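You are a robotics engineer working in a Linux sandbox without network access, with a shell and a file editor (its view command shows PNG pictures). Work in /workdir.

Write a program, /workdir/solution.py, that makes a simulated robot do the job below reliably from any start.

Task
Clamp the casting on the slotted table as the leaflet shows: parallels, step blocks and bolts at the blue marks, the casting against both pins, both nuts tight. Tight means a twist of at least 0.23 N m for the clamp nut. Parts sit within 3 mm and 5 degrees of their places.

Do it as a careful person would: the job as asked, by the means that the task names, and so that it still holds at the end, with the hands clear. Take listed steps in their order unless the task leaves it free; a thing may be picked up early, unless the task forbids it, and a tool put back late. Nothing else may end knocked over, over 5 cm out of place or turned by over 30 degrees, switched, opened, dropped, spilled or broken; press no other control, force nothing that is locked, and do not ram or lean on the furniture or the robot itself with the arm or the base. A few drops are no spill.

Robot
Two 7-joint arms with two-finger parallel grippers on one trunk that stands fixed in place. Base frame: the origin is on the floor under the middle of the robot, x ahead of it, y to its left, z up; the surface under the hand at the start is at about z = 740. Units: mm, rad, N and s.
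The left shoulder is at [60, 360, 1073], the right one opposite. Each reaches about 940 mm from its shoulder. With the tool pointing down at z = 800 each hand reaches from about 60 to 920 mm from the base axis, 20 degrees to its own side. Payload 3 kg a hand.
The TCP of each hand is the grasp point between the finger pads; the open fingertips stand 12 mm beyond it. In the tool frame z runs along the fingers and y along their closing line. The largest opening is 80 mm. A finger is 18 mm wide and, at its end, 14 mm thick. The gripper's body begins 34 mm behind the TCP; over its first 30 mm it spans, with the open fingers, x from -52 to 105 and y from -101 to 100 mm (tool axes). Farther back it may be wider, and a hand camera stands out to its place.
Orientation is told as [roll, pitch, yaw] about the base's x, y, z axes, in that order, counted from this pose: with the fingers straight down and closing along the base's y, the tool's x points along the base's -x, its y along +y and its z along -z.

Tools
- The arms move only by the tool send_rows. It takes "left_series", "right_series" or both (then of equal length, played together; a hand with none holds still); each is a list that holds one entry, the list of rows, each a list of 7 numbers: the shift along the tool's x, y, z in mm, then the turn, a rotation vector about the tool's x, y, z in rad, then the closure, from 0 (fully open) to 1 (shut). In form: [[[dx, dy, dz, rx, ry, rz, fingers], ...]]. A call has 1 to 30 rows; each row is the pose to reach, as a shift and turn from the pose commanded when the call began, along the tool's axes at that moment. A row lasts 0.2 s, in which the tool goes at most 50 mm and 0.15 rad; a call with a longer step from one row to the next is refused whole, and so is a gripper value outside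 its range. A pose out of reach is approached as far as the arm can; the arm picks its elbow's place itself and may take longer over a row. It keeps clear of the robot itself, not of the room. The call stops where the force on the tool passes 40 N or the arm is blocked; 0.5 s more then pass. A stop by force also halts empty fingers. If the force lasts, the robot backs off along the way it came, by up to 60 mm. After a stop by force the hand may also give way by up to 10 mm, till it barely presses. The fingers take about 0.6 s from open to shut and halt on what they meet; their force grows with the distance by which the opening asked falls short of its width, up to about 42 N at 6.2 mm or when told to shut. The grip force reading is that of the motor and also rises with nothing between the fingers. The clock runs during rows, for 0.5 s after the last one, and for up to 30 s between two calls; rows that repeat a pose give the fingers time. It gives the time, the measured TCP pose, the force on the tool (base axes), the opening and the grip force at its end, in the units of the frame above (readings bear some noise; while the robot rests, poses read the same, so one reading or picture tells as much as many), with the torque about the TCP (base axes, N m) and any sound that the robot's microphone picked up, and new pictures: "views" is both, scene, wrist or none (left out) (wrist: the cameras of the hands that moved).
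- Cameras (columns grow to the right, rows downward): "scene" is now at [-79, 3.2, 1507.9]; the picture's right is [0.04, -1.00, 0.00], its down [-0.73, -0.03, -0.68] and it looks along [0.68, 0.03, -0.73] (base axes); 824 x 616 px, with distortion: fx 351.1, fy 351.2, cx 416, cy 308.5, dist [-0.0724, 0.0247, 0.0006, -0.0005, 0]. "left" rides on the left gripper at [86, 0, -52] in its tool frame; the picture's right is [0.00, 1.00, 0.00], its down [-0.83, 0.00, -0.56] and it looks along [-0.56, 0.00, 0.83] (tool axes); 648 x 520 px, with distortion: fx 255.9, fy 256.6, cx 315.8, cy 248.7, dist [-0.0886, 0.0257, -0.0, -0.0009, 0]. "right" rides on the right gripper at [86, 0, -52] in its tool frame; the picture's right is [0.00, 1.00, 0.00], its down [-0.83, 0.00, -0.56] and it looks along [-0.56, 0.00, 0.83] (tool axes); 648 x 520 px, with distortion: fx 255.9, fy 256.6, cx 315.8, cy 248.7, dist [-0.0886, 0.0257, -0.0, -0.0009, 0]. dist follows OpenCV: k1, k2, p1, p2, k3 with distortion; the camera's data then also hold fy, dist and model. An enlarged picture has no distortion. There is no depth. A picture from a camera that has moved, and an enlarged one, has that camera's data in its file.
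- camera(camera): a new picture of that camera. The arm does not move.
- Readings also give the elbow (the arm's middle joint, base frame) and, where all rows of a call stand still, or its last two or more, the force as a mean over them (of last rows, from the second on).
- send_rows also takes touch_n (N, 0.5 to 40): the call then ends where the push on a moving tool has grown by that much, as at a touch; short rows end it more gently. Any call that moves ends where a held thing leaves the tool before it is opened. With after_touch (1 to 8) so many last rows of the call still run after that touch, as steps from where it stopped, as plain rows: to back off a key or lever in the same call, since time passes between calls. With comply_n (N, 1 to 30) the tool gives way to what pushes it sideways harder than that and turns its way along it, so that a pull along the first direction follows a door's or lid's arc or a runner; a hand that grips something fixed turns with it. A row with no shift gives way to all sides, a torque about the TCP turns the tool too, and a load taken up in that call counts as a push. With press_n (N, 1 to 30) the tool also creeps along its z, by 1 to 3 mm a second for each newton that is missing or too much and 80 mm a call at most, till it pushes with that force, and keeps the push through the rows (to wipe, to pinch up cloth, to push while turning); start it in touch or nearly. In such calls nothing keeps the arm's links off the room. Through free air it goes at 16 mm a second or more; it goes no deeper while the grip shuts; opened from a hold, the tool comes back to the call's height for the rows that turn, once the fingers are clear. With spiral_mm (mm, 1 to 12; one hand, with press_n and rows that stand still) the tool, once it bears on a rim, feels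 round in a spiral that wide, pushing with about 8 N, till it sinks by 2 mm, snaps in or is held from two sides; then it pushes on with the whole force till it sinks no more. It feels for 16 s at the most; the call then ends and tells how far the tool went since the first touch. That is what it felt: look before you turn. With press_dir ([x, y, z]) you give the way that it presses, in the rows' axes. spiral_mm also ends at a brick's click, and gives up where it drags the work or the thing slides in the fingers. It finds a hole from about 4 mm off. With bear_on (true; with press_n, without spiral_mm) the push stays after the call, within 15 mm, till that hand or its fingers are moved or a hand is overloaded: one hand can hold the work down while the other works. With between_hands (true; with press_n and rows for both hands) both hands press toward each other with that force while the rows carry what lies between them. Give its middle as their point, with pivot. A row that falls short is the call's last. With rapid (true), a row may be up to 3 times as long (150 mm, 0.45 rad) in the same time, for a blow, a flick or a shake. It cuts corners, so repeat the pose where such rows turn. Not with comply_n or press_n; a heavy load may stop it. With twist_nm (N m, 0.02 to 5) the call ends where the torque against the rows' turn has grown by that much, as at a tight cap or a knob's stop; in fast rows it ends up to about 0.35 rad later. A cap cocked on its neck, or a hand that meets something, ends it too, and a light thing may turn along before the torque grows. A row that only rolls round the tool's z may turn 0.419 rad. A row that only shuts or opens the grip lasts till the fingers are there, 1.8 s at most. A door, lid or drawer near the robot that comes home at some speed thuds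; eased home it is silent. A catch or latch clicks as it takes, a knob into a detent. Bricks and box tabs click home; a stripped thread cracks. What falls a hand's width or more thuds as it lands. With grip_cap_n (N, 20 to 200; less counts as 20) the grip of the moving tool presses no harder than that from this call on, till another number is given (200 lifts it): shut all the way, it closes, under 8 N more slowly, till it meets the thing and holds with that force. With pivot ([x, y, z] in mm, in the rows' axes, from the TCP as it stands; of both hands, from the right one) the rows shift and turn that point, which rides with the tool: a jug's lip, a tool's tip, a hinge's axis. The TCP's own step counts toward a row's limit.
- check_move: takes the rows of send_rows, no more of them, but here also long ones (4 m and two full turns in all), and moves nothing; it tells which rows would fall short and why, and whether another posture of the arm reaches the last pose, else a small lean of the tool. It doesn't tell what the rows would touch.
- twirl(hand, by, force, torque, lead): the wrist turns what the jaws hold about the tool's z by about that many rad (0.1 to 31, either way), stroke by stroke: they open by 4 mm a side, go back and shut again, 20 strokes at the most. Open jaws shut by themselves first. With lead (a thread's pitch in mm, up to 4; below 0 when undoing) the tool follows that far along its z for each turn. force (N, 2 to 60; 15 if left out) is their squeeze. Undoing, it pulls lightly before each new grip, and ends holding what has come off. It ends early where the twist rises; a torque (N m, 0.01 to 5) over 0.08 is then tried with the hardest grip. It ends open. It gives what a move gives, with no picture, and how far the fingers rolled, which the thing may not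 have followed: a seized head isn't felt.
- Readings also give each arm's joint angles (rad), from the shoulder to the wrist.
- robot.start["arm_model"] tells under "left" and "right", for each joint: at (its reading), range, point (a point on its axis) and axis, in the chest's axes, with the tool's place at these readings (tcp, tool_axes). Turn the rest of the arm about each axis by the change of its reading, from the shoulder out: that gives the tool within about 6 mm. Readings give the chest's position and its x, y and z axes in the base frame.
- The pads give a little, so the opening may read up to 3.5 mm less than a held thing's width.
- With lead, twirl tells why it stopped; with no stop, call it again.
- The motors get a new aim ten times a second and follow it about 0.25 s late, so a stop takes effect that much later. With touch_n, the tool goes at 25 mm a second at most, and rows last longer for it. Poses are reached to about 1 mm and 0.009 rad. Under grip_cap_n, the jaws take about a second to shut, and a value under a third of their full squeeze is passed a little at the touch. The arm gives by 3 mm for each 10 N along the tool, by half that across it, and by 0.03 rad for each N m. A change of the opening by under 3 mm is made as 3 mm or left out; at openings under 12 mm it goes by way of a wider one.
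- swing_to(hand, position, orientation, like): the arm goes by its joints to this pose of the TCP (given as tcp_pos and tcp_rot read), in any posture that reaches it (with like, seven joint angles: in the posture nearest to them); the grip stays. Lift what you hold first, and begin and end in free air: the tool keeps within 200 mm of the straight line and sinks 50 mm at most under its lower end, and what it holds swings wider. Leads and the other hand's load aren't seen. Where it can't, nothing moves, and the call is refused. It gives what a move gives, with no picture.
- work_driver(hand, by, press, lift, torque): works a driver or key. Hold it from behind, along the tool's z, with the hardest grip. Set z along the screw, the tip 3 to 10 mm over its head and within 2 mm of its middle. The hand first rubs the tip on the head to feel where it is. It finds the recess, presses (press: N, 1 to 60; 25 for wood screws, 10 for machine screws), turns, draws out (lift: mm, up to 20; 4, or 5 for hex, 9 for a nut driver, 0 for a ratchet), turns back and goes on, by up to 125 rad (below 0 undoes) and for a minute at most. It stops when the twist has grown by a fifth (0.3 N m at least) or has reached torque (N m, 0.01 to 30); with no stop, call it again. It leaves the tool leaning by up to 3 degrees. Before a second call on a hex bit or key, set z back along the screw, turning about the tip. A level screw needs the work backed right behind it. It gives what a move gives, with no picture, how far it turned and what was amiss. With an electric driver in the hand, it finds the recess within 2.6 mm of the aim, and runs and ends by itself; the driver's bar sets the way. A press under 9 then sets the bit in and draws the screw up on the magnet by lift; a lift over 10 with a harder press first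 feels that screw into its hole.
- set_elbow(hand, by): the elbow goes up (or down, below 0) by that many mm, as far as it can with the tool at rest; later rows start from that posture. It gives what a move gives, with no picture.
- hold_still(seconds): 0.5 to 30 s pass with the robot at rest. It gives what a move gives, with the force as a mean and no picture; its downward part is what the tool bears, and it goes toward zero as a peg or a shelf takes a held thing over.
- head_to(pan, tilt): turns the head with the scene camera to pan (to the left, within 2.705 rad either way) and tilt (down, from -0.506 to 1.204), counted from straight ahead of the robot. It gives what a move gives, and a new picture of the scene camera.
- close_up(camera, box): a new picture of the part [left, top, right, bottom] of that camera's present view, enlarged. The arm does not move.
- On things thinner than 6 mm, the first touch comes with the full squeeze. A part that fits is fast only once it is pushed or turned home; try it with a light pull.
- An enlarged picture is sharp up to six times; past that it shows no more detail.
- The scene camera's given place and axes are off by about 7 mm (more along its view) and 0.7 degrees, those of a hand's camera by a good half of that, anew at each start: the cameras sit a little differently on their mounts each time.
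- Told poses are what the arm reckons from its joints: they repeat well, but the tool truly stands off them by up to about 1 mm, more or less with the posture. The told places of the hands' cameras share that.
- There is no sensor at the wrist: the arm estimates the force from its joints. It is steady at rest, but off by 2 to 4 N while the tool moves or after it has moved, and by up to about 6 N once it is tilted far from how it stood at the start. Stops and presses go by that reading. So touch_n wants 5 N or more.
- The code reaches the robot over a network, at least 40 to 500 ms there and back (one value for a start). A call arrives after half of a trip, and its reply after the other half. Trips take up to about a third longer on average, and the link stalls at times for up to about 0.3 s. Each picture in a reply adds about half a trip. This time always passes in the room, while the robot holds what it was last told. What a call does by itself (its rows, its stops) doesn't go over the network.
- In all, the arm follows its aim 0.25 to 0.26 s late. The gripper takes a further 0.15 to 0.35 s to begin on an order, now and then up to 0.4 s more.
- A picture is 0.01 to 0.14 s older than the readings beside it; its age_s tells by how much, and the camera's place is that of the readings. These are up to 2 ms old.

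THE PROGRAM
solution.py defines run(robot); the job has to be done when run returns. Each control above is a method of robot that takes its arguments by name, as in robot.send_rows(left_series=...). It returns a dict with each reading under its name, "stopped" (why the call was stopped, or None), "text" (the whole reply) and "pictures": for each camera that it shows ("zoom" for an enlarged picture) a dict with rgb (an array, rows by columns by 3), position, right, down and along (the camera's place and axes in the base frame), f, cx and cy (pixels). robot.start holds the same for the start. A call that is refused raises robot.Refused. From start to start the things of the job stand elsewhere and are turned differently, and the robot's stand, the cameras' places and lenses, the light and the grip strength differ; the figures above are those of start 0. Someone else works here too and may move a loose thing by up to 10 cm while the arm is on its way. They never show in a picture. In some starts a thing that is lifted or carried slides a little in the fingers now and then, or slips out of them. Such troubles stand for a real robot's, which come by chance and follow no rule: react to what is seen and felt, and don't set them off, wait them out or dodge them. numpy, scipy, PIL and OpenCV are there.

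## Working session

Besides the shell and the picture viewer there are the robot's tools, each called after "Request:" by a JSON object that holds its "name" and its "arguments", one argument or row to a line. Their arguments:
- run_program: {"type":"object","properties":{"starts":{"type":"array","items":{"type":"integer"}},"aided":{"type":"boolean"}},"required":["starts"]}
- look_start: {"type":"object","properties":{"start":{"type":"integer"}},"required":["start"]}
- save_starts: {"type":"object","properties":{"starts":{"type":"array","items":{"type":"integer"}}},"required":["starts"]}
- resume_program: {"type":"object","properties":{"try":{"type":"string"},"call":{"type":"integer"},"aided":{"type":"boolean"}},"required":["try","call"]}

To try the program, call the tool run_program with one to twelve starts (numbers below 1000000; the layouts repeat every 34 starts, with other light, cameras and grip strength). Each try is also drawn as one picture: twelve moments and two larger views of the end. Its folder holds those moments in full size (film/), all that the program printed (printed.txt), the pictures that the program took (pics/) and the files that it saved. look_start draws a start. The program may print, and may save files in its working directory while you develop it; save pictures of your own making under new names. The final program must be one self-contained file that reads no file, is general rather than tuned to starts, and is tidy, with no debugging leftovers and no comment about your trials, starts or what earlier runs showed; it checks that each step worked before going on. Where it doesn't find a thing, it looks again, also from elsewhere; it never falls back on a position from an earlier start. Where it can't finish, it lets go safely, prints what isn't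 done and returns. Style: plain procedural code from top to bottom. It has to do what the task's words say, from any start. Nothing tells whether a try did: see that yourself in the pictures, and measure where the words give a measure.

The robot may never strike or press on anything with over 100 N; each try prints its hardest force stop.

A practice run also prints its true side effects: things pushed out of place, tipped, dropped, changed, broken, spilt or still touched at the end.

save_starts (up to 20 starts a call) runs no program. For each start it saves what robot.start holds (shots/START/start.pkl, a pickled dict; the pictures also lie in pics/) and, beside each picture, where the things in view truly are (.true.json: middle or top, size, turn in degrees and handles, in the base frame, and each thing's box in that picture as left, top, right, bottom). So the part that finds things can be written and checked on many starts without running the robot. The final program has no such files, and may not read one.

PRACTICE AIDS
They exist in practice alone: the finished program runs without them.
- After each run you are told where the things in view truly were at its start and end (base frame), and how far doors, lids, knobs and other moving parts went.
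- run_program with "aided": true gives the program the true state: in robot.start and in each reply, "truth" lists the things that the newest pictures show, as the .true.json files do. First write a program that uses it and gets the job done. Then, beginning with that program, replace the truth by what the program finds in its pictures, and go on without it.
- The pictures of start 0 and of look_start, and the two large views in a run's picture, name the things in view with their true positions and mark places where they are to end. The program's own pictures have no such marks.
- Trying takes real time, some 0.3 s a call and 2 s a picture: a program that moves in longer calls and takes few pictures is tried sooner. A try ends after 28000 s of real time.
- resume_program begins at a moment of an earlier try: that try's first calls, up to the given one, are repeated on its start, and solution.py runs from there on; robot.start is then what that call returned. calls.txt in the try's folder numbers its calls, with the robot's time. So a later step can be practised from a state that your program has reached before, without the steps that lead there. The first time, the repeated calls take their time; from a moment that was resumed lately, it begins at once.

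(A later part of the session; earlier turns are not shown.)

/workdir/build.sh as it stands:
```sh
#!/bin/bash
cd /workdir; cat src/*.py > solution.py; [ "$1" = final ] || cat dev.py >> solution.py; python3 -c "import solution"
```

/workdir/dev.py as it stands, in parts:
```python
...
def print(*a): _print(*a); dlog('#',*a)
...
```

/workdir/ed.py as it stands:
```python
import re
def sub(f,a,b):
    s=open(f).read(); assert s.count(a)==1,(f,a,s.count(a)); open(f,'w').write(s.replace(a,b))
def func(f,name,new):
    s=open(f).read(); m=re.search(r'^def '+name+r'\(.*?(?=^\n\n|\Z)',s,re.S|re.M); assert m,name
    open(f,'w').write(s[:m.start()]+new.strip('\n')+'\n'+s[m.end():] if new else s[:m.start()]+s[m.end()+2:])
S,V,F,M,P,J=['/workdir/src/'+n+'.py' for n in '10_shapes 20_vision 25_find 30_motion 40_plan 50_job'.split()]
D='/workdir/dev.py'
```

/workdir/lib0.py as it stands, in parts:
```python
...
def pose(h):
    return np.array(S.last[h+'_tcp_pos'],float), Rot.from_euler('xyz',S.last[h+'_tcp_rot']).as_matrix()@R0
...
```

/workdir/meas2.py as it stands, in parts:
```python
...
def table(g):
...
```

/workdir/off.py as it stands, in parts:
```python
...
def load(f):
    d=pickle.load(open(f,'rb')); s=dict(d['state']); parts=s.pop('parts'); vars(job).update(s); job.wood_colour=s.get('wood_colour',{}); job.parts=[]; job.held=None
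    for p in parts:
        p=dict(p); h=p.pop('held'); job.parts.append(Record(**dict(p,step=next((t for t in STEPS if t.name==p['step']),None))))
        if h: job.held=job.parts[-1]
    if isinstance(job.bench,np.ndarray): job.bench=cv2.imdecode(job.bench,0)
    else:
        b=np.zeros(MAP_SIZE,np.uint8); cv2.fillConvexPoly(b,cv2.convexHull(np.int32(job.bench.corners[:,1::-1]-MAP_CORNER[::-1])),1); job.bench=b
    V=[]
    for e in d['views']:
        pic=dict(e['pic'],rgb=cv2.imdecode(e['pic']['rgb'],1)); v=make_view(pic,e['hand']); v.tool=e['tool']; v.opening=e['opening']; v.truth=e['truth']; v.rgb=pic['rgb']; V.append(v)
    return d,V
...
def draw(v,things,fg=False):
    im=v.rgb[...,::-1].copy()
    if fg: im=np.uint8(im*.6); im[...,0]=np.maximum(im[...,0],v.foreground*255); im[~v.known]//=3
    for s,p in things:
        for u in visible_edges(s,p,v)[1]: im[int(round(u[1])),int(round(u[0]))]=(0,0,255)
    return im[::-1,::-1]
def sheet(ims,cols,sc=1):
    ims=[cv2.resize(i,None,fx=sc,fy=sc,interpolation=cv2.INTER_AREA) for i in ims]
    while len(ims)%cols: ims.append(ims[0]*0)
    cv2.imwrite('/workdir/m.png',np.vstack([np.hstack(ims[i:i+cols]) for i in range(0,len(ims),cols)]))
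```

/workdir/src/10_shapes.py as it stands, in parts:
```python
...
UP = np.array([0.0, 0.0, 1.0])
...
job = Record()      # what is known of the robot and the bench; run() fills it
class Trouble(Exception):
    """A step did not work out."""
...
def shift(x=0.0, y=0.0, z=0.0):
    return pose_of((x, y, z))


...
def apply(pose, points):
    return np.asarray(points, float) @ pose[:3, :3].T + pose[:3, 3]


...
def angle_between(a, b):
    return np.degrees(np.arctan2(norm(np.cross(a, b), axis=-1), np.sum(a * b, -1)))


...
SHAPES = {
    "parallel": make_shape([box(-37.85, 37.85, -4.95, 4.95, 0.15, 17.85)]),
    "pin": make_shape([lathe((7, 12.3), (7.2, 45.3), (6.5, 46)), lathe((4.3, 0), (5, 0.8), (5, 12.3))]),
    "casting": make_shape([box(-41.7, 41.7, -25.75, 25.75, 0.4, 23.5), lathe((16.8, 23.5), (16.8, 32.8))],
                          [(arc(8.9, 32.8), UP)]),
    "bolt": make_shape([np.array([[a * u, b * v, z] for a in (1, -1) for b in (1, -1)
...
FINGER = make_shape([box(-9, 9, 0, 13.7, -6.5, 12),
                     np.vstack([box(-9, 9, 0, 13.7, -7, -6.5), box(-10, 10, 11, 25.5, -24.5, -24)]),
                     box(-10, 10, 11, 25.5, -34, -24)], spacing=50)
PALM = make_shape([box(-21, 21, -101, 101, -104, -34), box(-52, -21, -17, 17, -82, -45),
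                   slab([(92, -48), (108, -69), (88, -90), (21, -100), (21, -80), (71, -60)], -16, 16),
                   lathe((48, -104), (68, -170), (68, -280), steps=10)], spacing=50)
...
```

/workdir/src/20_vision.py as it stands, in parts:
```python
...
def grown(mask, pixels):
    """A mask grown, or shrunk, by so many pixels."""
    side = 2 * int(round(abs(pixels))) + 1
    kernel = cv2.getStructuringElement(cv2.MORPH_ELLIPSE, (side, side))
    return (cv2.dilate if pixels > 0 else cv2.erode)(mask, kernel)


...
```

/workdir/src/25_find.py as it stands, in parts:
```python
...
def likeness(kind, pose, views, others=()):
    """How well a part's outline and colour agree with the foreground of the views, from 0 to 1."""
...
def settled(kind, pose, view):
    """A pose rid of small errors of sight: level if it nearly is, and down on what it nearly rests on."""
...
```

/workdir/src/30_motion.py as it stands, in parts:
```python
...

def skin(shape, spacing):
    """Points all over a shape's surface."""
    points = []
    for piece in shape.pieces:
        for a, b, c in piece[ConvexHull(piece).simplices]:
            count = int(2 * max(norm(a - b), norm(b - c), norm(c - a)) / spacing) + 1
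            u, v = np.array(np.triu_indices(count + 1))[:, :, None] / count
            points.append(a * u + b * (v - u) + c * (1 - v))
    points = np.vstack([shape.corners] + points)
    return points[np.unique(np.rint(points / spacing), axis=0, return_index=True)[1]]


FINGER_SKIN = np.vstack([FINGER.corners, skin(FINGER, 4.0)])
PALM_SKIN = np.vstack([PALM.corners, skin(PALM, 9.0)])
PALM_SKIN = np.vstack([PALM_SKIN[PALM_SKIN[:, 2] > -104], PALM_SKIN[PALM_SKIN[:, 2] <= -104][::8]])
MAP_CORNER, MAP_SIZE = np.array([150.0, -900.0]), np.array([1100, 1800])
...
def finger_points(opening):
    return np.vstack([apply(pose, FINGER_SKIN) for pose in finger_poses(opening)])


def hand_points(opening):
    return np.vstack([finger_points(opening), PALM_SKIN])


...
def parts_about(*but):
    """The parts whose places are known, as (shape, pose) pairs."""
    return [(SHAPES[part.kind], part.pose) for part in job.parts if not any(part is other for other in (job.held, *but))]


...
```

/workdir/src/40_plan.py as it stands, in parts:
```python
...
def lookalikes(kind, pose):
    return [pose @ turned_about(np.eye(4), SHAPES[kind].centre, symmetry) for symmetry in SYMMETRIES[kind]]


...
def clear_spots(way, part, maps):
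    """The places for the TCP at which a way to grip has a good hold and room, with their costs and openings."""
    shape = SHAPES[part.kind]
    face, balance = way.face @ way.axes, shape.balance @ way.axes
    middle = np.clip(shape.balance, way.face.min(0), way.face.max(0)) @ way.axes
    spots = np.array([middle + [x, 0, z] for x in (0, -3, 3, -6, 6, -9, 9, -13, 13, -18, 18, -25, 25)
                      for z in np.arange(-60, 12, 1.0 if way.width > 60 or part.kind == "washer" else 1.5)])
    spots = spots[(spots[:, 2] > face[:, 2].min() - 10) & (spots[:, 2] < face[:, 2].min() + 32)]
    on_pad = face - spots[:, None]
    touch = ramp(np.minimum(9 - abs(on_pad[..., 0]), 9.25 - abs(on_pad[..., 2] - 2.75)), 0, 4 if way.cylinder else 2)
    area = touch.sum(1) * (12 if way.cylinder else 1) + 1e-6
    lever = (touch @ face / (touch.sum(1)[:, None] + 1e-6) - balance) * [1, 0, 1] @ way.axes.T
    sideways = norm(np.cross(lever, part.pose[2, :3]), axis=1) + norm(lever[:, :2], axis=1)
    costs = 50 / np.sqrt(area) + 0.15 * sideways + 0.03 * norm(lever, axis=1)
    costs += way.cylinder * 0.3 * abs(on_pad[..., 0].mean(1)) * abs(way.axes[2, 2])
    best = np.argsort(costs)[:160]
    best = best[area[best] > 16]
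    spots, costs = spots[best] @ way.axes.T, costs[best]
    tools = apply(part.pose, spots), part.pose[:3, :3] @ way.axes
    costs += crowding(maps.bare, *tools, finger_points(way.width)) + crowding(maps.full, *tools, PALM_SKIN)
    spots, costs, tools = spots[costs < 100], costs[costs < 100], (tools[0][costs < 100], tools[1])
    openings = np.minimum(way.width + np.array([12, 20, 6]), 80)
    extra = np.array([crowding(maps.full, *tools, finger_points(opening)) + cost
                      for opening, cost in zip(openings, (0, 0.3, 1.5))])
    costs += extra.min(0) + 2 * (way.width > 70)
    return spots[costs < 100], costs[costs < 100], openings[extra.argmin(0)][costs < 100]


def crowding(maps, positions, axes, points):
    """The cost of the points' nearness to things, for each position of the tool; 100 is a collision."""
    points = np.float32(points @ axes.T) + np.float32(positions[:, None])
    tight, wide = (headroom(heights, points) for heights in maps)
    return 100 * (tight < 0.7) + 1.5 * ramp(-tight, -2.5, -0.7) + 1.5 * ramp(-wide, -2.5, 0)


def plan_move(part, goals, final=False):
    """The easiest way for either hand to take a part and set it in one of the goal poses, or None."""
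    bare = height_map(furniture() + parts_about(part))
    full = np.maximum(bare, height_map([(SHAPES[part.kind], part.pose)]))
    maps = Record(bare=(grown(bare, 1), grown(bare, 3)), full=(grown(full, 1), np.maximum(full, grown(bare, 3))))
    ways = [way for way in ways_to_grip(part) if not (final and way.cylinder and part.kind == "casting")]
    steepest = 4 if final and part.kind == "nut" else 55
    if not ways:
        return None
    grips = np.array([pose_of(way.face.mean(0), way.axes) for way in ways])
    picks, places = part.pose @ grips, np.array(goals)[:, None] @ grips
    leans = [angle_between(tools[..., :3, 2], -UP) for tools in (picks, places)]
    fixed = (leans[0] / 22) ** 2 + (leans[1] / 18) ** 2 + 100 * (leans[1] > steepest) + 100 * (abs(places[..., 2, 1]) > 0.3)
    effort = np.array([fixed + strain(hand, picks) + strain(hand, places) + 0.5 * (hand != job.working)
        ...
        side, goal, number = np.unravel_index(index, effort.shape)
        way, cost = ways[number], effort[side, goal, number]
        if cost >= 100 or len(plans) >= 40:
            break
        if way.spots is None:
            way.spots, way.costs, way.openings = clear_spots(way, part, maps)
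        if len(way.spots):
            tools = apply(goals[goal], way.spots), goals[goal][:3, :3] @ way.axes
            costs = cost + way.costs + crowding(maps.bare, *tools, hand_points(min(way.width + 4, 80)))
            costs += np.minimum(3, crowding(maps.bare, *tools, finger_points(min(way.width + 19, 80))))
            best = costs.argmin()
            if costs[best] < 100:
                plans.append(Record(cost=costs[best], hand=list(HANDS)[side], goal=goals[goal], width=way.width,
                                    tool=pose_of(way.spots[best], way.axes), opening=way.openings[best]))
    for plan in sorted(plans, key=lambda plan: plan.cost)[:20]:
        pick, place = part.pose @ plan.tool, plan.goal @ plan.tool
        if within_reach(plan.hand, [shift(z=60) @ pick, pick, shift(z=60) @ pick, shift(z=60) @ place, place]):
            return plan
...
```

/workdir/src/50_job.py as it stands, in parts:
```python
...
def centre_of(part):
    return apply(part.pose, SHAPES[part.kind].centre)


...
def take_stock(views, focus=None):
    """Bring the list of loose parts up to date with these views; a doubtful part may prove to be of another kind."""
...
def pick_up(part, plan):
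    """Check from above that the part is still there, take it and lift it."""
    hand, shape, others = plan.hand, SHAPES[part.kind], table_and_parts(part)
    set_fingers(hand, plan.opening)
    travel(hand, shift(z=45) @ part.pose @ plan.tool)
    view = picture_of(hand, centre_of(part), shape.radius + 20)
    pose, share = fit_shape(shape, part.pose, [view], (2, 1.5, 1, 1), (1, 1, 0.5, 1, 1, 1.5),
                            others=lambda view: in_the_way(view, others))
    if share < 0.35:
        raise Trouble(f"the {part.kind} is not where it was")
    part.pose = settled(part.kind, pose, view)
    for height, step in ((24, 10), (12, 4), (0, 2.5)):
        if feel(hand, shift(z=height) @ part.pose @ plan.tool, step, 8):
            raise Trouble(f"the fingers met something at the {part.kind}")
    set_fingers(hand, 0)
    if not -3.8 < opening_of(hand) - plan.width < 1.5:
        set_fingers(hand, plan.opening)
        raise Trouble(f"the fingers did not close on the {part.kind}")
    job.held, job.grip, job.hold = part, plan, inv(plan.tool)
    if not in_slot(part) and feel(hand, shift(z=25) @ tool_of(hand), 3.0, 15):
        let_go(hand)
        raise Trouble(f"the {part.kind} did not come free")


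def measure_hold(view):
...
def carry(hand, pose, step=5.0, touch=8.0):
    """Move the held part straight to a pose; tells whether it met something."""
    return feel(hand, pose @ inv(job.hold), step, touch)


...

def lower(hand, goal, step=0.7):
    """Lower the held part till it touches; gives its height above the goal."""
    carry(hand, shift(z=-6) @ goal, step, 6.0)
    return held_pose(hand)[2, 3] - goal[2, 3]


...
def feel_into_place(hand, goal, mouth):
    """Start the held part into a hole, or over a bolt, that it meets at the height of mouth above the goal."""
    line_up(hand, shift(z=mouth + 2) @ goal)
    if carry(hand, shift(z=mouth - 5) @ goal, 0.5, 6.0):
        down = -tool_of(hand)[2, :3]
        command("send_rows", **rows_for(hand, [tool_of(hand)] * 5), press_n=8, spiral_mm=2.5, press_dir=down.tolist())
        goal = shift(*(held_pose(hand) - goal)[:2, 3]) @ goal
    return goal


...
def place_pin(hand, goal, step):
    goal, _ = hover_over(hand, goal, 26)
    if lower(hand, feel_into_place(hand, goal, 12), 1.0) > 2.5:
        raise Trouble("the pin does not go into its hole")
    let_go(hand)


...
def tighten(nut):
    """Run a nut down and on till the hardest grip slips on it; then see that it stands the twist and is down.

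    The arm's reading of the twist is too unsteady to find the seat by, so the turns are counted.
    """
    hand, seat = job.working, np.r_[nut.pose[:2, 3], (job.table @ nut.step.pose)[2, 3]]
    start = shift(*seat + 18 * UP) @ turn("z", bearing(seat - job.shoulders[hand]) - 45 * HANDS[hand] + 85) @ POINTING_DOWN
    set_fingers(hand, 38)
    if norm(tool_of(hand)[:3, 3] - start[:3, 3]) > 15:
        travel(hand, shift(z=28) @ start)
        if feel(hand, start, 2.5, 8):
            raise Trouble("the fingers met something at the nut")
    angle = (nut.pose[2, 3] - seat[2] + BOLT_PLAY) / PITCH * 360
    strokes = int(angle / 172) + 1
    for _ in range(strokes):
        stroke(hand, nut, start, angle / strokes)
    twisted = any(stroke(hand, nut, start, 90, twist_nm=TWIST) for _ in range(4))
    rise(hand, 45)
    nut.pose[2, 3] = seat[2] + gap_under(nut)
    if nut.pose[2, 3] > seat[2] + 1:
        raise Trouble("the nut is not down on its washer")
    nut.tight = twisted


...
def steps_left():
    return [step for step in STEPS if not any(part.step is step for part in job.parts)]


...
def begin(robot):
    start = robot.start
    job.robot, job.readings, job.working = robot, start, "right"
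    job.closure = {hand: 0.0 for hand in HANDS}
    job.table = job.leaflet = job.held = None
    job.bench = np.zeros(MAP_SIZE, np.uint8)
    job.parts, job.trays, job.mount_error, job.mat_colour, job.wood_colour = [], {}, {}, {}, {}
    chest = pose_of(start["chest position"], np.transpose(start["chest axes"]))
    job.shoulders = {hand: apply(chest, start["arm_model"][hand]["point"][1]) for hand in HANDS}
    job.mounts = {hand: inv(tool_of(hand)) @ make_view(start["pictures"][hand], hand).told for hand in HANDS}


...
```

```bash
cd /workdir && rm -f probe && python3 - <<'E'
from ed import *
func(M,'skin','''
def skin(shape, spacing):
    """A shape's corners, and points spread evenly over its surface."""
    points = []
    for piece in shape.pieces:
        for a, b, c in piece[ConvexHull(piece).simplices]:
            count = int(3 * max(norm(a - b), norm(b - c), norm(c - a)) / spacing) + 1
            u, v = np.array(np.triu_indices(count + 1))[:, :, None] / count
            points.append(a * u + b * (v - u) + c * (1 - v))
    points = np.vstack(points) / spacing
    points = points[np.argsort(norm(points - np.rint(points), axis=1))]
    return np.vstack([shape.corners, spacing * points[np.unique(np.rint(points), axis=0, return_index=True)[1]]])
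''')
sub(M,"""FINGER_SKIN = np.vstack([FINGER.corners, skin(FINGER, 4.0)])
PALM_SKIN = np.vstack([PALM.corners, skin(PALM, 9.0)])
""","""FINGER_SKIN = skin(FINGER, 4.0)
PALM_SKIN = skin(PALM, 9.0)
""")
sub(P,"""    costs += crowding(maps.bare, *tools, finger_points(way.width)) + crowding(maps.full, *tools, PALM_SKIN)
""","""    costs += crowding(maps.bare, *tools, finger_points(way.width)) + crowding(maps.full_wide, *tools, PALM_SKIN)
    for failed in job.failed_grips:
        distances = norm(tools[0] - failed[:3, 3], axis=1)
        costs += 2 * (distances < 5) + 1.5 * (distances < 40) * (abs(tools[1][:, 1] @ failed[:3, 1]) > 0.95)
""")
sub(P,"""    maps = Record(bare=(grown(bare, 1), grown(bare, 3)), full=(grown(full, 1), np.maximum(full, grown(bare, 3))))
""","""    maps = Record(bare=(grown(bare, 1), grown(bare, 3)), full=(grown(full, 1), np.maximum(full, grown(bare, 3))),
                  bare_wide=(grown(bare, 5), grown(bare, 8)), full_wide=(grown(full, 5), grown(full, 8)))
""")
sub(P,"""            costs = cost + way.costs + crowding(maps.bare, *tools, hand_points(min(way.width + 4, 80)))
""","""            costs = cost + way.costs + crowding(maps.bare_wide, *tools, PALM_SKIN)
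            costs += crowding(maps.bare, *tools, finger_points(min(way.width + 4, 80)))
""")
sub(J,"""    part.pose = settled(part.kind, pose, view)
    for height, step in""","""    part.pose = settled(part.kind, pose, view)
    job.failed_grips.append(part.pose @ plan.tool)
    for height, step in""")
sub(J,"""        raise Trouble(f"the {part.kind} did not come free")
""","""        raise Trouble(f"the {part.kind} did not come free")
    job.failed_grips.clear()
""")
sub(J,"""    job.parts, job.trays, job.mount_error, job.mat_colour, job.wood_colour = [], {}, {}, {}, {}
""","""    job.parts, job.failed_grips = [], []
    job.trays, job.mount_error, job.mat_colour, job.wood_colour = {}, {}, {}, {}
""")
sub(J,"shift(z=mouth - 5) @ goal, 0.5, 6.0","shift(z=mouth - 7) @ goal, 0.5, 6.0")
sub(J,'''def lower(hand, goal, step=0.7):
    """Lower the held part till it touches; gives its height above the goal."""
    carry(hand, shift(z=-6) @ goal, step, 6.0)
''','''def lower(hand, goal, step=0.7, touch=6.0):
    """Lower the held part till it touches; gives its height above the goal."""
    carry(hand, shift(z=-touch) @ goal, step, touch)
''')
sub(J,"feel_into_place(hand, goal, 12), 1.0) > 2.5","feel_into_place(hand, goal, 12), 1.0, 11.0) > 2.5")
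sub(J,"if nut.pose[2, 3] > seat[2] + 1:","if nut.pose[2, 3] > seat[2] + 1.2:")
E
./build.sh; python3 - <<'E'
from off import *
from scipy.spatial import cKDTree
b=PALM_SKIN[PALM_SKIN[:,2]>-37]
g=np.mgrid[-21:21,-101:101].reshape(2,-1).T
d=cKDTree(b[:,:2]).query(g)[0]; print(len(b),len(PALM_SKIN),d.max(),(d>5.9).mean())
b=FINGER_SKIN[abs(FINGER_SKIN[:,2]-12)<.5]; g=np.mgrid[-9:9:.5,0:13.7:.5].reshape(2,-1).T; print(len(b),len(FINGER_SKIN),cKDTree(b[:,:2]).query(g)[0].max()); print(b[:,:2].round(1).tolist())
E
time python3 -c "import solution"; cat t9.py t10.py t14.py | head -70
```

```text
119 927 7.150745786378309 0.017798208392267797
24 268 2.828732950245785
[[-9.0, 0.0], [-9.0, 13.7], [9.0, 0.0], [9.0, 13.7], [-7.9, 0.0], [-7.9, 4.0], [-7.9, 8.1], [-7.9, 12.1], [-3.7, 0.0], [-3.7, 4.0], [-3.7, 8.1], [-3.7, 12.1], [0.0, 0.0], [0.5, 4.0], [0.5, 8.1], [0.5, 12.1], [3.7, 0.0], [3.7, 4.0], [3.7, 8.1], [3.7, 12.1], [7.9, 0.0], [7.9, 4.0], [7.9, 8.1], [7.9, 12.1]]
from off import *
ims=[]
for f in sorted(glob.glob('runs/*/d*_leaflet.pkl')):
    d,V=load(f); t=time.time(); job.leaflet=None
    view=V[0]
    paper = off_mat(view) * ramp(view.blueness - job.mat_colour[view.hand][1], -0.22, -0.12)
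    l,sc=match_on_level(view, paper, BENCH_Z, [rectangle(0, 30, -218, 218, 0)], np.arange(-45, 45.1, 2),job.table[:3, 3] + [230, 0, 0], 130, 0.7)
    print(f,sc,l[:3,3]-job.table[:3,3],bearing(l[:3,0]),time.time()-t)
    im=view.rgb[...,::-1].copy(); m=silhouette(view,[(LEAFLET,l)]); im[(m>0)&(grown(m,-2)==0)]=(0,0,255); im[...,0]=np.maximum(im[...,0]*.5,paper*255)
    ims.append(im[::-1,::-1])
sheet(ims,4,.5)
from off import *
import off; off.within_reach=lambda h,s: True
for f in sys.argv[1:]:
    d,V=load(f); part=job.parts[d['focus']]
    if not part.step:
        t=time.time(); r=plan_stopover(part)
        print(f,part.kind,f"{time.time()-t:.1f}s {r.hand} cost {r.cost:.1f} w {r.width:.0f} open {r.opening:.0f} at {r.tool[:3,3]} lean {angle_between((part.pose@r.tool)[:3,2],-UP):.0f}/{angle_between((r.goal@r.tool)[:3,2],-UP):.0f} tilt {angle_between(r.goal[:3,2],UP):.0f} to {r.goal[:3,3]}")
from off import *
ims=[]
for f in sorted(glob.glob('runs/017_start8/d0[0-5]*_stock.pkl')):
    d,V=load(f)
    if d['focus'] is not None: continue
    for v in V:
        mat = cv2.morphologyEx(np.uint8(off_mat(v) < 0.3), cv2.MORPH_OPEN, np.ones((7, 7)))
        good = abs(v.blueness-job.mat_colour[v.hand][1])<0.1
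        im=v.rgb[...,::-1].copy(); im[mat>0,2]=200; im[(mat>0)&good,0]=200; ims.append(im[::-1,::-1])
sheet(ims[:20],5,.48)
d,V=load('runs/016_start14/d016_stock.pkl'); print([(p.kind,round(p.grade,2),centre_of(p)) for p in job.parts])
real	0m0.581s
user	0m0.727s
sys	0m0.040s
```

```bash
cd /workdir && sed -i 's/job.wood_colour=s.get/job.failed_grips=[]; job.wood_colour=s.get/' off.py && cat > t23.py <<'E'
from off import *
import off,re; off.within_reach=lambda h,s: True
for r in sys.argv[1:]:
    L=open(f'runs/{r}/dev.txt').read().splitlines()
    for f in sorted(glob.glob(f'runs/{r}/d*_stock.pkl')):
        n=int(f.split('/d')[-1][:3]); i=next((i for i,l in enumerate(L) if f'stock v{n-1} ' in l),None)
        if i is None or 'plan' not in L[i+1]: continue
        d,V=load(f)
        if d['focus'] is None: continue
        part=job.parts[d['focus']]; step=steps_left()[0]
        if part.kind!=step.kind or part.kind in('washer',): continue
        take_stock(V,part)
        t=time.time(); p=plan_move(part,lookalikes(step.kind,shift(z=2.5*(step.kind=='washer'))@job.table@step.pose),final=True)
        new=p and f"{p.hand} cost {p.cost:.1f} w {p.width:.0f} open {p.opening:.0f} at {p.tool[:3,3].round(1)} lean {angle_between((part.pose@p.tool)[:3,2],-UP):.0f}/{angle_between((p.goal@p.tool)[:3,2],-UP):.0f}"
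        old=L[i+1].split('s ',2)[-1] if 1 else ''
        m=re.search(r'cost ([\d.]+)',L[i+1])
        if (p is None)!=(m is None) or (p and abs(p.cost-float(m[1]))>0.6): print(r,step.name,f'{time.time()-t:.1f}s\n   old',L[i+1].split('] ',1)[1],'\n   new',new)
E
(python3 t23.py 022_start35 022_start36 022_start37 018_start14 > o1.txt 2>&1 & python3 t23.py 022_start41 022_start44 022_start45 018_start0 > o2.txt 2>&1; wait); cat o1.txt o2.txt
```

```text
022_start35 right step block 2.1s
   old plan block 3.5s right cost 9.1 w 24 open 36 at [-5.3  0.  29.1] lean 5/5 
   new right cost 10.6 w 24 open 36 at [-9.8  0.  21.8] lean 15/15
018_start14 right bolt 4.2s
   old plan bolt 2.5s right cost 4.5 w 10 open 22 at [ 0.   0.  55.9] lean 0/0 
   new None
018_start14 right nut 0.4s
   old plan nut 0.6s left cost 7.4 w 28 open 40 at [ 0.   0.  15.3] lean 0/0 
   new left cost 8.5 w 28 open 40 at [ 0.   0.  15.3] lean 0/0
```

```bash
cd /workdir && grep -B2 -A8 "plan bolt" runs/018_start14/dev.txt | cut -c1-150 | tail -12; cat > t24.py <<'E'
from off import *
import off; off.within_reach=lambda h,s: True
r,n=sys.argv[1].split(':'); d,V=load(glob.glob(f'runs/{r}/d{int(n):03d}_stock.pkl')[0]); part=job.parts[d['focus']]; step=steps_left()[0]
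take_stock(V,part); print(part.kind,part.grade,part.pose, step.name, job.table[:3,3])
print([(p.kind,centre_of(p)) for p in job.parts if norm(centre_of(p)-centre_of(part))<120])
p=plan_move(part,lookalikes(step.kind,job.table@step.pose),final=True); print(p)
sheet([draw(v,parts_about()) for v in V],2)
E
python3 t24.py 022_start37:53 | tail -12
```

```text
[313 379s]   sits v57 left bolt True 0.82 [-0.1 -0.1  0. ] 0.1 true [-0.4  0.   0.5] -3 tilt 0
[313 379s] ==== STEP right bolt
[321 387s] stock v58 2.2s washer0.62 strap0.42 nut0.80 bolt0.69 | bolt err [-0.1  0.6 -0.4] tilt 0.0/0 dyaw -5.0
[322 390s] plan bolt 2.5s right cost 4.5 w 10 open 22 at [ 0.   0.  55.9] lean 0/0
[325 392s]   pick_up v60 bolt 0.77 err [ 0.5  0.9 -0.2] tilt 0.6/0 dyaw 0.8
[332 400s]   hold v61 0.7s 0.84 moved [-0.3 -0.3 -0.7] [0.  1.8 0. ] err [0.2 1.9 0.7] tilt 1.4/0 dyaw 0.2
[332 400s]   measure_table v61 table 0.86 err [ 0.6 -0.6  0.6] tilt 0.3/0 dyaw -1.0
[338 410s]   lower 0.6
[347 427s]   measure_table v62 table 0.90 err [-0.1  0.7  0.3] tilt 0.1/0 dyaw -0.6
[347 427s]   sits v62 right bolt True 0.78 [-0.2  0.7 -0. ] 0.1 true [-0.5 -0.4  0.5] -1 tilt 0
[349 428s]   measure_table v63 table 0.92 err [0.3 0.7 0.3] tilt 0.1/0 dyaw -0.6
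[349 428s]   sits v63 right bolt True 0.76 [-0.2  0.7 -0. ] 0.2 true [-0.5 -0.4  0.5] -1 tilt 0
bolt 0.7677275606043483 [[   1.    -0.1   -0.   482.8]
 [   0.1    1.     0.  -328.9]
 [   0.    -0.     1.   752. ]
 [   0.     0.     0.     1. ]] right bolt [614.17  51.98 772.  ]
[('strap', array([ 589.2 , -335.96,  766.5 ])), ('bolt', array([ 482.8 , -328.9 ,  795.55]))]
namespace(cost=np.float64(5.117870819840677), hand='right', goal=array([[  1.  ,   0.01,   0.  , 613.46],
       [ -0.01,   1.  ,   0.  ,  -8.01],
       [ -0.  ,  -0.  ,   1.  , 753.  ],
       [  0.  ,   0.  ,   0.  ,   1.  ]]), width=np.float64(9.8), tool=array([[-1. ,  0. ,  0. ,  0. ],
       [ 0. ,  1. ,  0. ,  0. ],
       [ 0. ,  0. , -1. , 80.5],
       [ 0. ,  0. ,  0. ,  1. ]]), opening=np.float64(21.8))
```

```bash
cd /workdir && python3 t24.py 018_start14:59 | tail -12
```

```text
bolt 0.2908183083537987 [[   1.      0.02   -0.    600.95]
 [  -0.02    1.     -0.   -355.43]
 [   0.      0.      1.    752.  ]
 [   0.      0.      0.      1.  ]] right bolt [737.14 -18.66 772.34]
[('strap', array([ 705.37, -369.51,  763.6 ])), ('nut', array([ 612.31, -302.83,  760.05])), ('bolt', array([ 600.87, -355.39,  795.55]))]
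None
```

View /workdir/m.png

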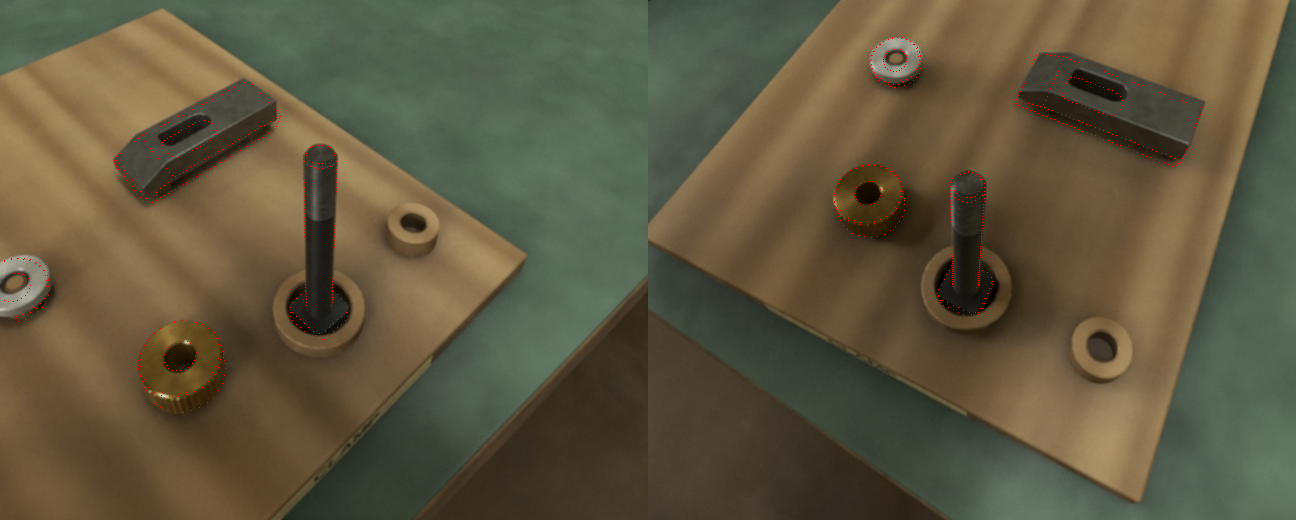

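```bash
cd /workdir && python3 - <<'E'
from off import *
import off
d,V=load('runs/018_start14/d059_stock.pkl'); part=job.parts[d['focus']]
print(part.kind,part.pose[:3,3],part.grade,{k:v[:3,3] for k,v in job.trays.items()})
_f=off.fit_part
def f(kind,pose,views,others):
    r=_f(kind,pose,views,others); print(kind,apply(r[0],SHAPES[kind].centre),round(r[1],2),round(likeness(kind,r[0],views,others),2)); return r
off.fit_part=f
take_stock(V,part)
print([(p.kind,round(p.grade,2),centre_of(p)) for p in job.parts])
sheet([draw(v,parts_about(),True) for v in V],2)
E
```

```text
bolt [ 600.74 -356.14  748.45] 0.46988190688962267 {'right': array([ 698.75, -324.47,  751.97]), 'left': array([720.13, 281.11, 752.08])}
washer [ 681.9  -270.37  760.57] 0.62 1.0
bolt [ 682.35 -276.39  800.98] 0.22 0.57
bolt [ 684.   -273.72  800.82] 0.22 0.58
bolt [ 682.69 -275.91  802.28] 0.23 0.6
bolt [ 683.4  -276.88  800.38] 0.18 0.54
bolt [ 679.06 -271.19  799.83] 0.28 0.71
strap [ 704.89 -369.58  764.2 ] 0.42 0.94
bolt [ 696.73 -366.76  759.82] 0.22 0.61
bolt [ 691.25 -366.44  767.52] 0.22 0.56
bolt [ 696.56 -376.22  762.57] 0.23 0.62
bolt [ 714.19 -364.23  770.95] 0.22 0.7
bolt [ 697.02 -366.79  759.32] 0.21 0.61
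nut [ 612.5  -302.62  759.53] 0.8 0.95
washer [ 601.28 -355.43  756.12] 0.0 0.0
bolt [ 600.74 -355.46  795.88] 0.69 0.98
bolt [ 600.74 -355.45  795.87] 0.69 0.98
bolt [ 600.73 -355.47  796.  ] 0.66 0.98
bolt [ 600.71 -355.44  796.15] 0.63 0.98
bolt [ 600.72 -355.46  795.91] 0.68 0.98
strap [ 618.24 -371.54  775.37] 0.0 0.0
strap [ 619.91 -374.49  767.05] 0.0 0.0
strap [ 620.18 -373.07  775.35] 0.0 0.0
strap [ 618.3  -372.97  777.55] 0.0 0.0
strap [ 616.64 -370.29  771.8 ] 0.0 0.0
bolt [ 601.39 -355.75  791.44] 0.0 0.0
bolt [ 600.83 -355.47  795.86] 0.29 0.4
bolt [ 600.91 -355.45  795.85] 0.29 0.4
bolt [ 600.88 -355.41  795.97] 0.29 0.4
bolt [ 600.82 -355.45  795.88] 0.29 0.4
bolt [ 600.84 -355.49  795.83] 0.29 0.4
strap [ 617.92 -371.79  776.31] 0.0 0.0
strap [ 619.95 -375.1   768.34] 0.0 0.0
strap [ 619.57 -373.46  769.24] 0.0 0.0
strap [ 618.79 -372.52  776.65] 0.0 0.0
strap [ 615.72 -371.33  771.44] 0.0 0.0
[('washer', np.float64(0.62), array([ 683.49, -269.08,  758.24])), ('parallel', np.float64(0.81), array([750.53, -24.22, 781.42])), ('pin', np.float64(0.85), array([755.13, -59.83, 783.34])), ('block', np.float64(0.78), array([ 764.55, -194.96,  767.51])), ('strap', np.float64(0.42), array([ 705.37, -369.51,  763.6 ])), ('nut', np.float64(0.8), array([ 612.31, -302.83,  760.05])), ('bolt', np.float64(0.69), array([ 600.87, -355.39,  795.55])), ('washer', np.float64(0.74), array([704.54, 225.15, 762.6 ])), ('block', np.float64(0.83), array([875.48, 199.27, 761.88])), ('strap', np.float64(0.75), array([725.49, 325.91, 766.5 ])), ('casting', np.float64(0.84), array([738.3 , -19.51, 806.76])), ('pin', np.float64(0.8), array([780.24,  -5.51, 783.33])), ('bolt', np.float64(0.76), array([762.15,  35.79, 796.92])), ('nut', np.float64(0.84), array([604.84, 251.56, 760.05])),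 ('parallel', np.float64(0.86), array([724.37, -11.71, 781.42]))]
```

Request:
{"name": "run_program", "arguments": {
  "starts": [37,38,47,17,18,19],
  "aided": true
}}

```text
start 37: the program ran to its end; ended at 1209 s after 690 calls; force stops 0; side effects: none; picture: runs/023_start37/film.png
truly, at the start (base frame, mm): slotted table middle [615.0, 52.0, 756.0], turned -90.0 degrees; aluminium casting middle [742.0, 281.0, 764.0], turned 109.0 degrees; stop pin middle [504.0, 436.0, 763.0], turned -73.0 degrees; tee bolt middle [480.0, 330.0, 796.0], turned -90.0 degrees; steel parallel middle [690.0, -366.0, 761.0], turned 100.0 degrees; step block middle [636.0, 213.0, 773.0], turned 22.0 degrees; strap clamp middle [585.0, 350.0, 766.0], turned -90.0 degrees; clamp washer middle [565.0, 250.0, 762.0], turned -90.0 degrees; stop pin middle [551.0, -360.0, 775.0], turned -156.0 degrees; tee bolt middle [483.0, -329.0, 796.0], turned -82.0 degrees; steel parallel middle [644.0, -349.0, 761.0], turned 96.0 degrees; step block middle [687.0, -138.0, 761.0], turned -90.0 degrees; strap clamp middle [590.0, -335.0, 766.0], turned -82.0 degrees; clamp washer middle [557.0, -239.0, 762.0], turned -82.0 degrees; clamp nut middle [490.0, 260.0, 760.0], turned -90.0 degrees; clamp nut middle [441.0, -121.0, 748.0], turned 165.0 degrees
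truly, at the end (base frame, mm): slotted table middle [615.0, 52.0, 756.0], turned -90.0 degrees; aluminium casting middle [615.0, 53.0, 806.0], turned 90.0 degrees; stop pin middle [648.0, 82.0, 783.0], turned -76.0 degrees; tee bolt middle [614.0, 112.0, 798.0], turned -96.0 degrees; step block middle [603.0, 152.0, 793.0], turned -90.0 degrees; strap clamp middle [614.0, 121.0, 820.0], turned 88.0 degrees; clamp washer middle [614.0, 112.0, 829.0], turned -120.0 degrees; stop pin middle [648.0, 22.0, 783.0], turned -157.0 degrees; tee bolt middle [615.0, -8.0, 798.0], turned -95.0 degrees; steel parallel middle [600.0, 53.0, 781.0], turned 90.0 degrees; step block middle [602.0, -47.0, 793.0], turned -90.0 degrees; strap clamp middle [615.0, -18.0, 820.0], turned -92.0 degrees; clamp washer middle [615.0, -8.0, 829.0], turned -96.0 degrees; clamp nut middle [614.0, 112.0, 840.0], turned 20.0 degrees; clamp nut middle [615.0, -8.0, 840.0], turned -65.0 degrees; clamp parts board middle [580.0, 305.0, 752.0], turned -90.0 degrees
The casting is clamped.

start 38: the program ran to its end; ended at 1282 s after 719 calls; force stops 0; side effects: none; picture: runs/023_start38/film.png
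truly, at the start (base frame, mm): slotted table middle [629.0, 57.0, 756.0], turned -99.0 degrees; aluminium casting middle [710.0, 353.0, 768.0], turned -133.0 degrees; stop pin middle [448.0, 485.0, 763.0], turned 86.0 degrees; tee bolt middle [515.0, 343.0, 796.0], turned -83.0 degrees; steel parallel middle [732.0, -220.0, 745.0], turned -67.0 degrees; step block middle [706.0, 252.0, 773.0], turned 156.0 degrees; strap clamp middle [616.0, 376.0, 766.0], turned -83.0 degrees; clamp washer middle [609.0, 275.0, 762.0], turned -83.0 degrees; stop pin middle [492.0, -388.0, 763.0], turned -115.0 degrees; tee bolt middle [461.0, -220.0, 796.0], turned -91.0 degrees; steel parallel middle [625.0, -277.0, 761.0], turned 54.0 degrees; step block middle [699.0, -162.0, 773.0], turned 95.0 degrees; strap clamp middle [566.0, -242.0, 766.0], turned -91.0 degrees; clamp washer middle [548.0, -141.0, 762.0], turned -91.0 degrees; clamp nut middle [459.0, 306.0, 748.0], turned -150.0 degrees; clamp nut middle [475.0, -176.0, 760.0], turned 135.0 degrees
truly, at the end (base frame, mm): slotted table middle [629.0, 57.0, 756.0], turned -99.0 degrees; aluminium casting middle [629.0, 57.0, 806.0], turned 81.0 degrees; stop pin middle [666.0, 82.0, 783.0], turned 68.0 degrees; tee bolt middle [637.0, 117.0, 798.0], turned -105.0 degrees; steel parallel middle [614.0, 59.0, 781.0], turned -98.0 degrees; step block middle [632.0, 157.0, 793.0], turned -99.0 degrees; strap clamp middle [638.0, 125.0, 820.0], turned 81.0 degrees; clamp washer middle [637.0, 116.0, 829.0], turned -101.0 degrees; stop pin middle [657.0, 23.0, 783.0], turned -118.0 degrees; tee bolt middle [621.0, -2.0, 798.0], turned -104.0 degrees; step block middle [601.0, -38.0, 793.0], turned -99.0 degrees; strap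 clamp middle [619.0, -11.0, 820.0], turned -100.0 degrees; clamp washer middle [620.0, -2.0, 829.0], turned -62.0 degrees; clamp nut middle [637.0, 117.0, 840.0], turned -30.0 degrees; clamp nut middle [621.0, -2.0, 840.0], turned -87.0 degrees; clamp parts board middle [617.0, 331.0, 752.0], turned -83.0 degrees
The casting is clamped.

start 47: the program ran to its end; ended at 982 s after 518 calls; force stops 0; side effects: none; picture: runs/023_start47/film.png
truly, at the start (base frame, mm): slotted table middle [583.0, 20.0, 756.0], turned -77.0 degrees; aluminium casting middle [722.0, 368.0, 768.0], turned 164.0 degrees; stop pin middle [481.0, 437.0, 775.0], turned 108.0 degrees; tee bolt middle [505.0, 394.0, 796.0], turned -107.0 degrees; steel parallel middle [722.0, -332.0, 761.0], turned 87.0 degrees; step block middle [685.0, 228.0, 773.0], turned -172.0 degrees; strap clamp middle [611.0, 381.0, 766.0], turned -107.0 degrees; clamp washer middle [562.0, 292.0, 762.0], turned -107.0 degrees; stop pin middle [405.0, -396.0, 763.0], turned 33.0 degrees; tee bolt middle [494.0, -301.0, 796.0], turned -89.0 degrees; steel parallel middle [667.0, -290.0, 761.0], turned -132.0 degrees; step block middle [672.0, -214.0, 773.0], turned 108.0 degrees; strap clamp middle [600.0, -319.0, 766.0], turned -89.0 degrees; clamp washer middle [578.0, -220.0, 762.0], turned -89.0 degrees; clamp nut middle [465.0, 273.0, 760.0], turned -37.0 degrees; clamp nut middle [406.0, -209.0, 748.0], turned -128.0 degrees
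truly, at the end (base frame, mm): slotted table middle [583.0, 20.0, 756.0], turned -77.0 degrees; aluminium casting middle [584.0, 22.0, 806.0], turned 102.0 degrees; stop pin middle [610.0, 57.0, 783.0], turned 102.0 degrees; tee bolt middle [523.0, 69.0, 758.0], turned 102.0 degrees; steel parallel middle [597.0, 23.0, 781.0], turned 103.0 degrees; step block middle [685.0, 228.0, 773.0], turned -172.0 degrees; strap clamp middle [611.0, 381.0, 766.0], turned -107.0 degrees; clamp washer middle [562.0, 292.0, 762.0], turned -107.0 degrees; stop pin middle [623.0, -2.0, 783.0], turned 58.0 degrees; tee bolt middle [553.0, 74.0, 770.0], turned -68.0 degrees; steel parallel middle [570.0, 17.0, 781.0], turned -77.0 degrees; step block middle [672.0, -214.0, 773.0], turned 108.0 degrees; strap clamp middle [600.0, -319.0, 766.0], turned -89.0 degrees; clamp washer middle [578.0, -220.0, 762.0], turned -89.0 degrees; clamp nut middle [465.0, 273.0, 760.0], turned -37.0 degrees; clamp nut middle [406.0, -209.0, 748.0], turned -128.0 degrees
Mishap: the bolt slipped out.
The left bolt seems to be out of its place.
Mishap: no way to get hold of the bolt.
Mishap: no way to get hold of the bolt.
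Mishap: no way to get hold of the bolt.
Mishap: the fingers did not close on the bolt.
Mishap: the fingers did not close on the bolt.
Giving up: too many mishaps.
Not done: the left bolt is not in its place; the right bolt is not in its place; the right step block is not in its place; the left step block is not in its place; the left strap is not in its place; the right strap is not in its place; the right washer is not in its place; the left washer is not in its place; the right nut is not in its place; the left nut is not in its place.

start 17: the program ran to its end; ended at 1165 s after 694 calls; force stops 0; side effects: none; picture: runs/023_start17/film.png
truly, at the start (base frame, mm): slotted table middle [658.0, -34.0, 756.0], turned -76.0 degrees; aluminium casting middle [790.0, 368.0, 764.0], turned -70.0 degrees; stop pin middle [584.0, 379.0, 763.0], turned -50.0 degrees; tee bolt middle [535.0, 273.0, 796.0], turned -90.0 degrees; steel parallel middle [798.0, -419.0, 758.0], turned 134.0 degrees; step block middle [761.0, 165.0, 773.0], turned -38.0 degrees; strap clamp middle [640.0, 293.0, 766.0], turned -90.0 degrees; clamp washer middle [620.0, 193.0, 762.0], turned -90.0 degrees; stop pin middle [460.0, -364.0, 763.0], turned 87.0 degrees; tee bolt middle [551.0, -355.0, 796.0], turned -97.0 degrees; steel parallel middle [712.0, -397.0, 761.0], turned -97.0 degrees; step block middle [725.0, -313.0, 773.0], turned -98.0 degrees; strap clamp middle [653.0, -389.0, 766.0], turned -97.0 degrees; clamp washer middle [646.0, -287.0, 762.0], turned -97.0 degrees; clamp nut middle [555.0, 217.0, 760.0], turned -37.0 degrees; clamp nut middle [534.0, -257.0, 760.0], turned -74.0 degrees
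truly, at the end (base frame, mm): slotted table middle [658.0, -34.0, 756.0], turned -77.0 degrees; aluminium casting middle [659.0, -34.0, 806.0], turned -77.0 degrees; stop pin middle [684.0, 3.0, 783.0], turned -77.0 degrees; tee bolt middle [645.0, 24.0, 798.0], turned -82.0 degrees; steel parallel middle [673.0, -31.0, 781.0], turned -77.0 degrees; step block middle [623.0, 60.0, 793.0], turned -76.0 degrees; strap clamp middle [643.0, 33.0, 820.0], turned 103.0 degrees; clamp washer middle [645.0, 24.0, 829.0], turned -142.0 degrees; stop pin middle [698.0, -55.0, 783.0], turned 96.0 degrees; tee bolt middle [673.0, -92.0, 798.0], turned -82.0 degrees; steel parallel middle [644.0, -37.0, 781.0], turned -76.0 degrees; step block middle [670.0, -133.0, 793.0], turned -76.0 degrees; strap clamp middle [674.0, -101.0, 820.0], turned -77.0 degrees; clamp washer middle [672.0, -92.0, 829.0], turned -83.0 degrees; clamp nut middle [645.0, 24.0, 840.0], turned 69.0 degrees; clamp nut middle [673.0, -92.0, 840.0], turned 74.0 degrees
The casting is clamped.

start 18: the program ran to its end; ended at 1586 s after 756 calls; force stops 0; side effects: none; picture: runs/023_start18/film.png
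truly, at the start (base frame, mm): slotted table middle [654.0, -1.0, 756.0], turned -93.0 degrees; aluminium casting middle [738.0, 395.0, 768.0], turned -119.0 degrees; stop pin middle [520.0, 320.0, 775.0], turned -52.0 degrees; tee bolt middle [559.0, 301.0, 796.0], turned -80.0 degrees; steel parallel middle [804.0, -411.0, 745.0], turned 79.0 degrees; step block middle [803.0, 273.0, 773.0], turned 35.0 degrees; strap clamp middle [659.0, 339.0, 766.0], turned -80.0 degrees; clamp washer middle [657.0, 237.0, 762.0], turned -80.0 degrees; stop pin middle [607.0, -475.0, 763.0], turned -126.0 degrees; tee bolt middle [538.0, -397.0, 796.0], turned -79.0 degrees; steel parallel middle [751.0, -343.0, 761.0], turned -154.0 degrees; step block middle [652.0, -200.0, 752.0], turned -5.0 degrees; strap clamp middle [645.0, -397.0, 766.0], turned -79.0 degrees; clamp washer middle [607.0, -302.0, 762.0], turned -79.0 degrees; clamp nut middle [572.0, 171.0, 760.0], turned 25.0 degrees; clamp nut middle [496.0, -356.0, 760.0], turned -79.0 degrees
truly, at the end (base frame, mm): slotted table middle [654.0, -1.0, 756.0], turned -93.0 degrees; aluminium casting middle [654.0, -1.0, 806.0], turned 86.0 degrees; stop pin middle [689.0, 27.0, 783.0], turned -71.0 degrees; tee bolt middle [657.0, 59.0, 798.0], turned -99.0 degrees; steel parallel middle [640.0, 0.0, 781.0], turned -93.0 degrees; step block middle [648.0, 98.0, 793.0], turned -93.0 degrees; strap clamp middle [658.0, 67.0, 820.0], turned 85.0 degrees; clamp washer middle [657.0, 58.0, 829.0], turned -104.0 degrees; stop pin middle [686.0, -33.0, 783.0], turned -121.0 degrees; tee bolt middle [651.0, -61.0, 798.0], turned -99.0 degrees; step block middle [636.0, -99.0, 793.0], turned -93.0 degrees; strap clamp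 middle [650.0, -70.0, 820.0], turned -93.0 degrees; clamp washer middle [650.0, -61.0, 829.0], turned -54.0 degrees; clamp nut middle [657.0, 58.0, 840.0], turned 154.0 degrees; clamp nut middle [651.0, -61.0, 840.0], turned 77.0 degrees; clamp parts board middle [632.0, -354.0, 752.0], turned -79.0 degrees
The casting is clamped.

start 19: the program ran to its end; ended at 1315 s after 727 calls; force stops 0; side effects: none; picture: runs/023_start19/film.png
truly, at the start (base frame, mm): slotted table middle [644.0, 48.0, 756.0], turned -111.0 degrees; aluminium casting middle [672.0, 540.0, 764.0], turned -112.0 degrees; stop pin middle [531.0, 465.0, 775.0], turned 165.0 degrees; tee bolt middle [522.0, 378.0, 796.0], turned -73.0 degrees; steel parallel middle [809.0, -270.0, 749.0], turned 28.0 degrees; step block middle [786.0, 422.0, 761.0], turned 109.0 degrees; strap clamp middle [617.0, 427.0, 766.0], turned -73.0 degrees; clamp washer middle [627.0, 326.0, 762.0], turned -73.0 degrees; stop pin middle [514.0, -359.0, 763.0], turned -106.0 degrees; tee bolt middle [530.0, -240.0, 796.0], turned -90.0 degrees; steel parallel middle [712.0, -314.0, 761.0], turned 157.0 degrees; step block middle [671.0, -176.0, 773.0], turned -96.0 degrees; strap clamp middle [635.0, -260.0, 766.0], turned -90.0 degrees; clamp washer middle [615.0, -160.0, 762.0], turned -90.0 degrees; clamp nut middle [606.0, 269.0, 760.0], turned -136.0 degrees; clamp nut middle [525.0, -148.0, 760.0], turned 127.0 degrees
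truly, at the end (base frame, mm): slotted table middle [644.0, 48.0, 756.0], turned -111.0 degrees; aluminium casting middle [644.0, 47.0, 806.0], turned 68.0 degrees; stop pin middle [686.0, 63.0, 783.0], turned 136.0 degrees; tee bolt middle [666.0, 104.0, 798.0], turned -117.0 degrees; steel parallel middle [630.0, 54.0, 781.0], turned 69.0 degrees; step block middle [669.0, 144.0, 793.0], turned -111.0 degrees; strap clamp middle [669.0, 111.0, 820.0], turned 69.0 degrees; clamp washer middle [666.0, 103.0, 829.0], turned -58.0 degrees; stop pin middle [664.0, 8.0, 783.0], turned -79.0 degrees; tee bolt middle [623.0, -8.0, 798.0], turned -117.0 degrees; steel parallel middle [656.0, 42.0, 781.0], turned -111.0 degrees; step block middle [597.0, -40.0, 793.0], turned -111.0 degrees; strap clamp middle [618.0, -17.0, 820.0], turned -113.0 degrees; clamp washer middle [622.0, -8.0, 829.0], turned -44.0 degrees; clamp nut middle [666.0, 104.0, 840.0], turned -7.0 degrees; clamp nut middle [623.0, -8.0, 840.0], turned -85.0 degrees
Mishap: the right bolt does not sit in its place.
The casting is clamped.
```

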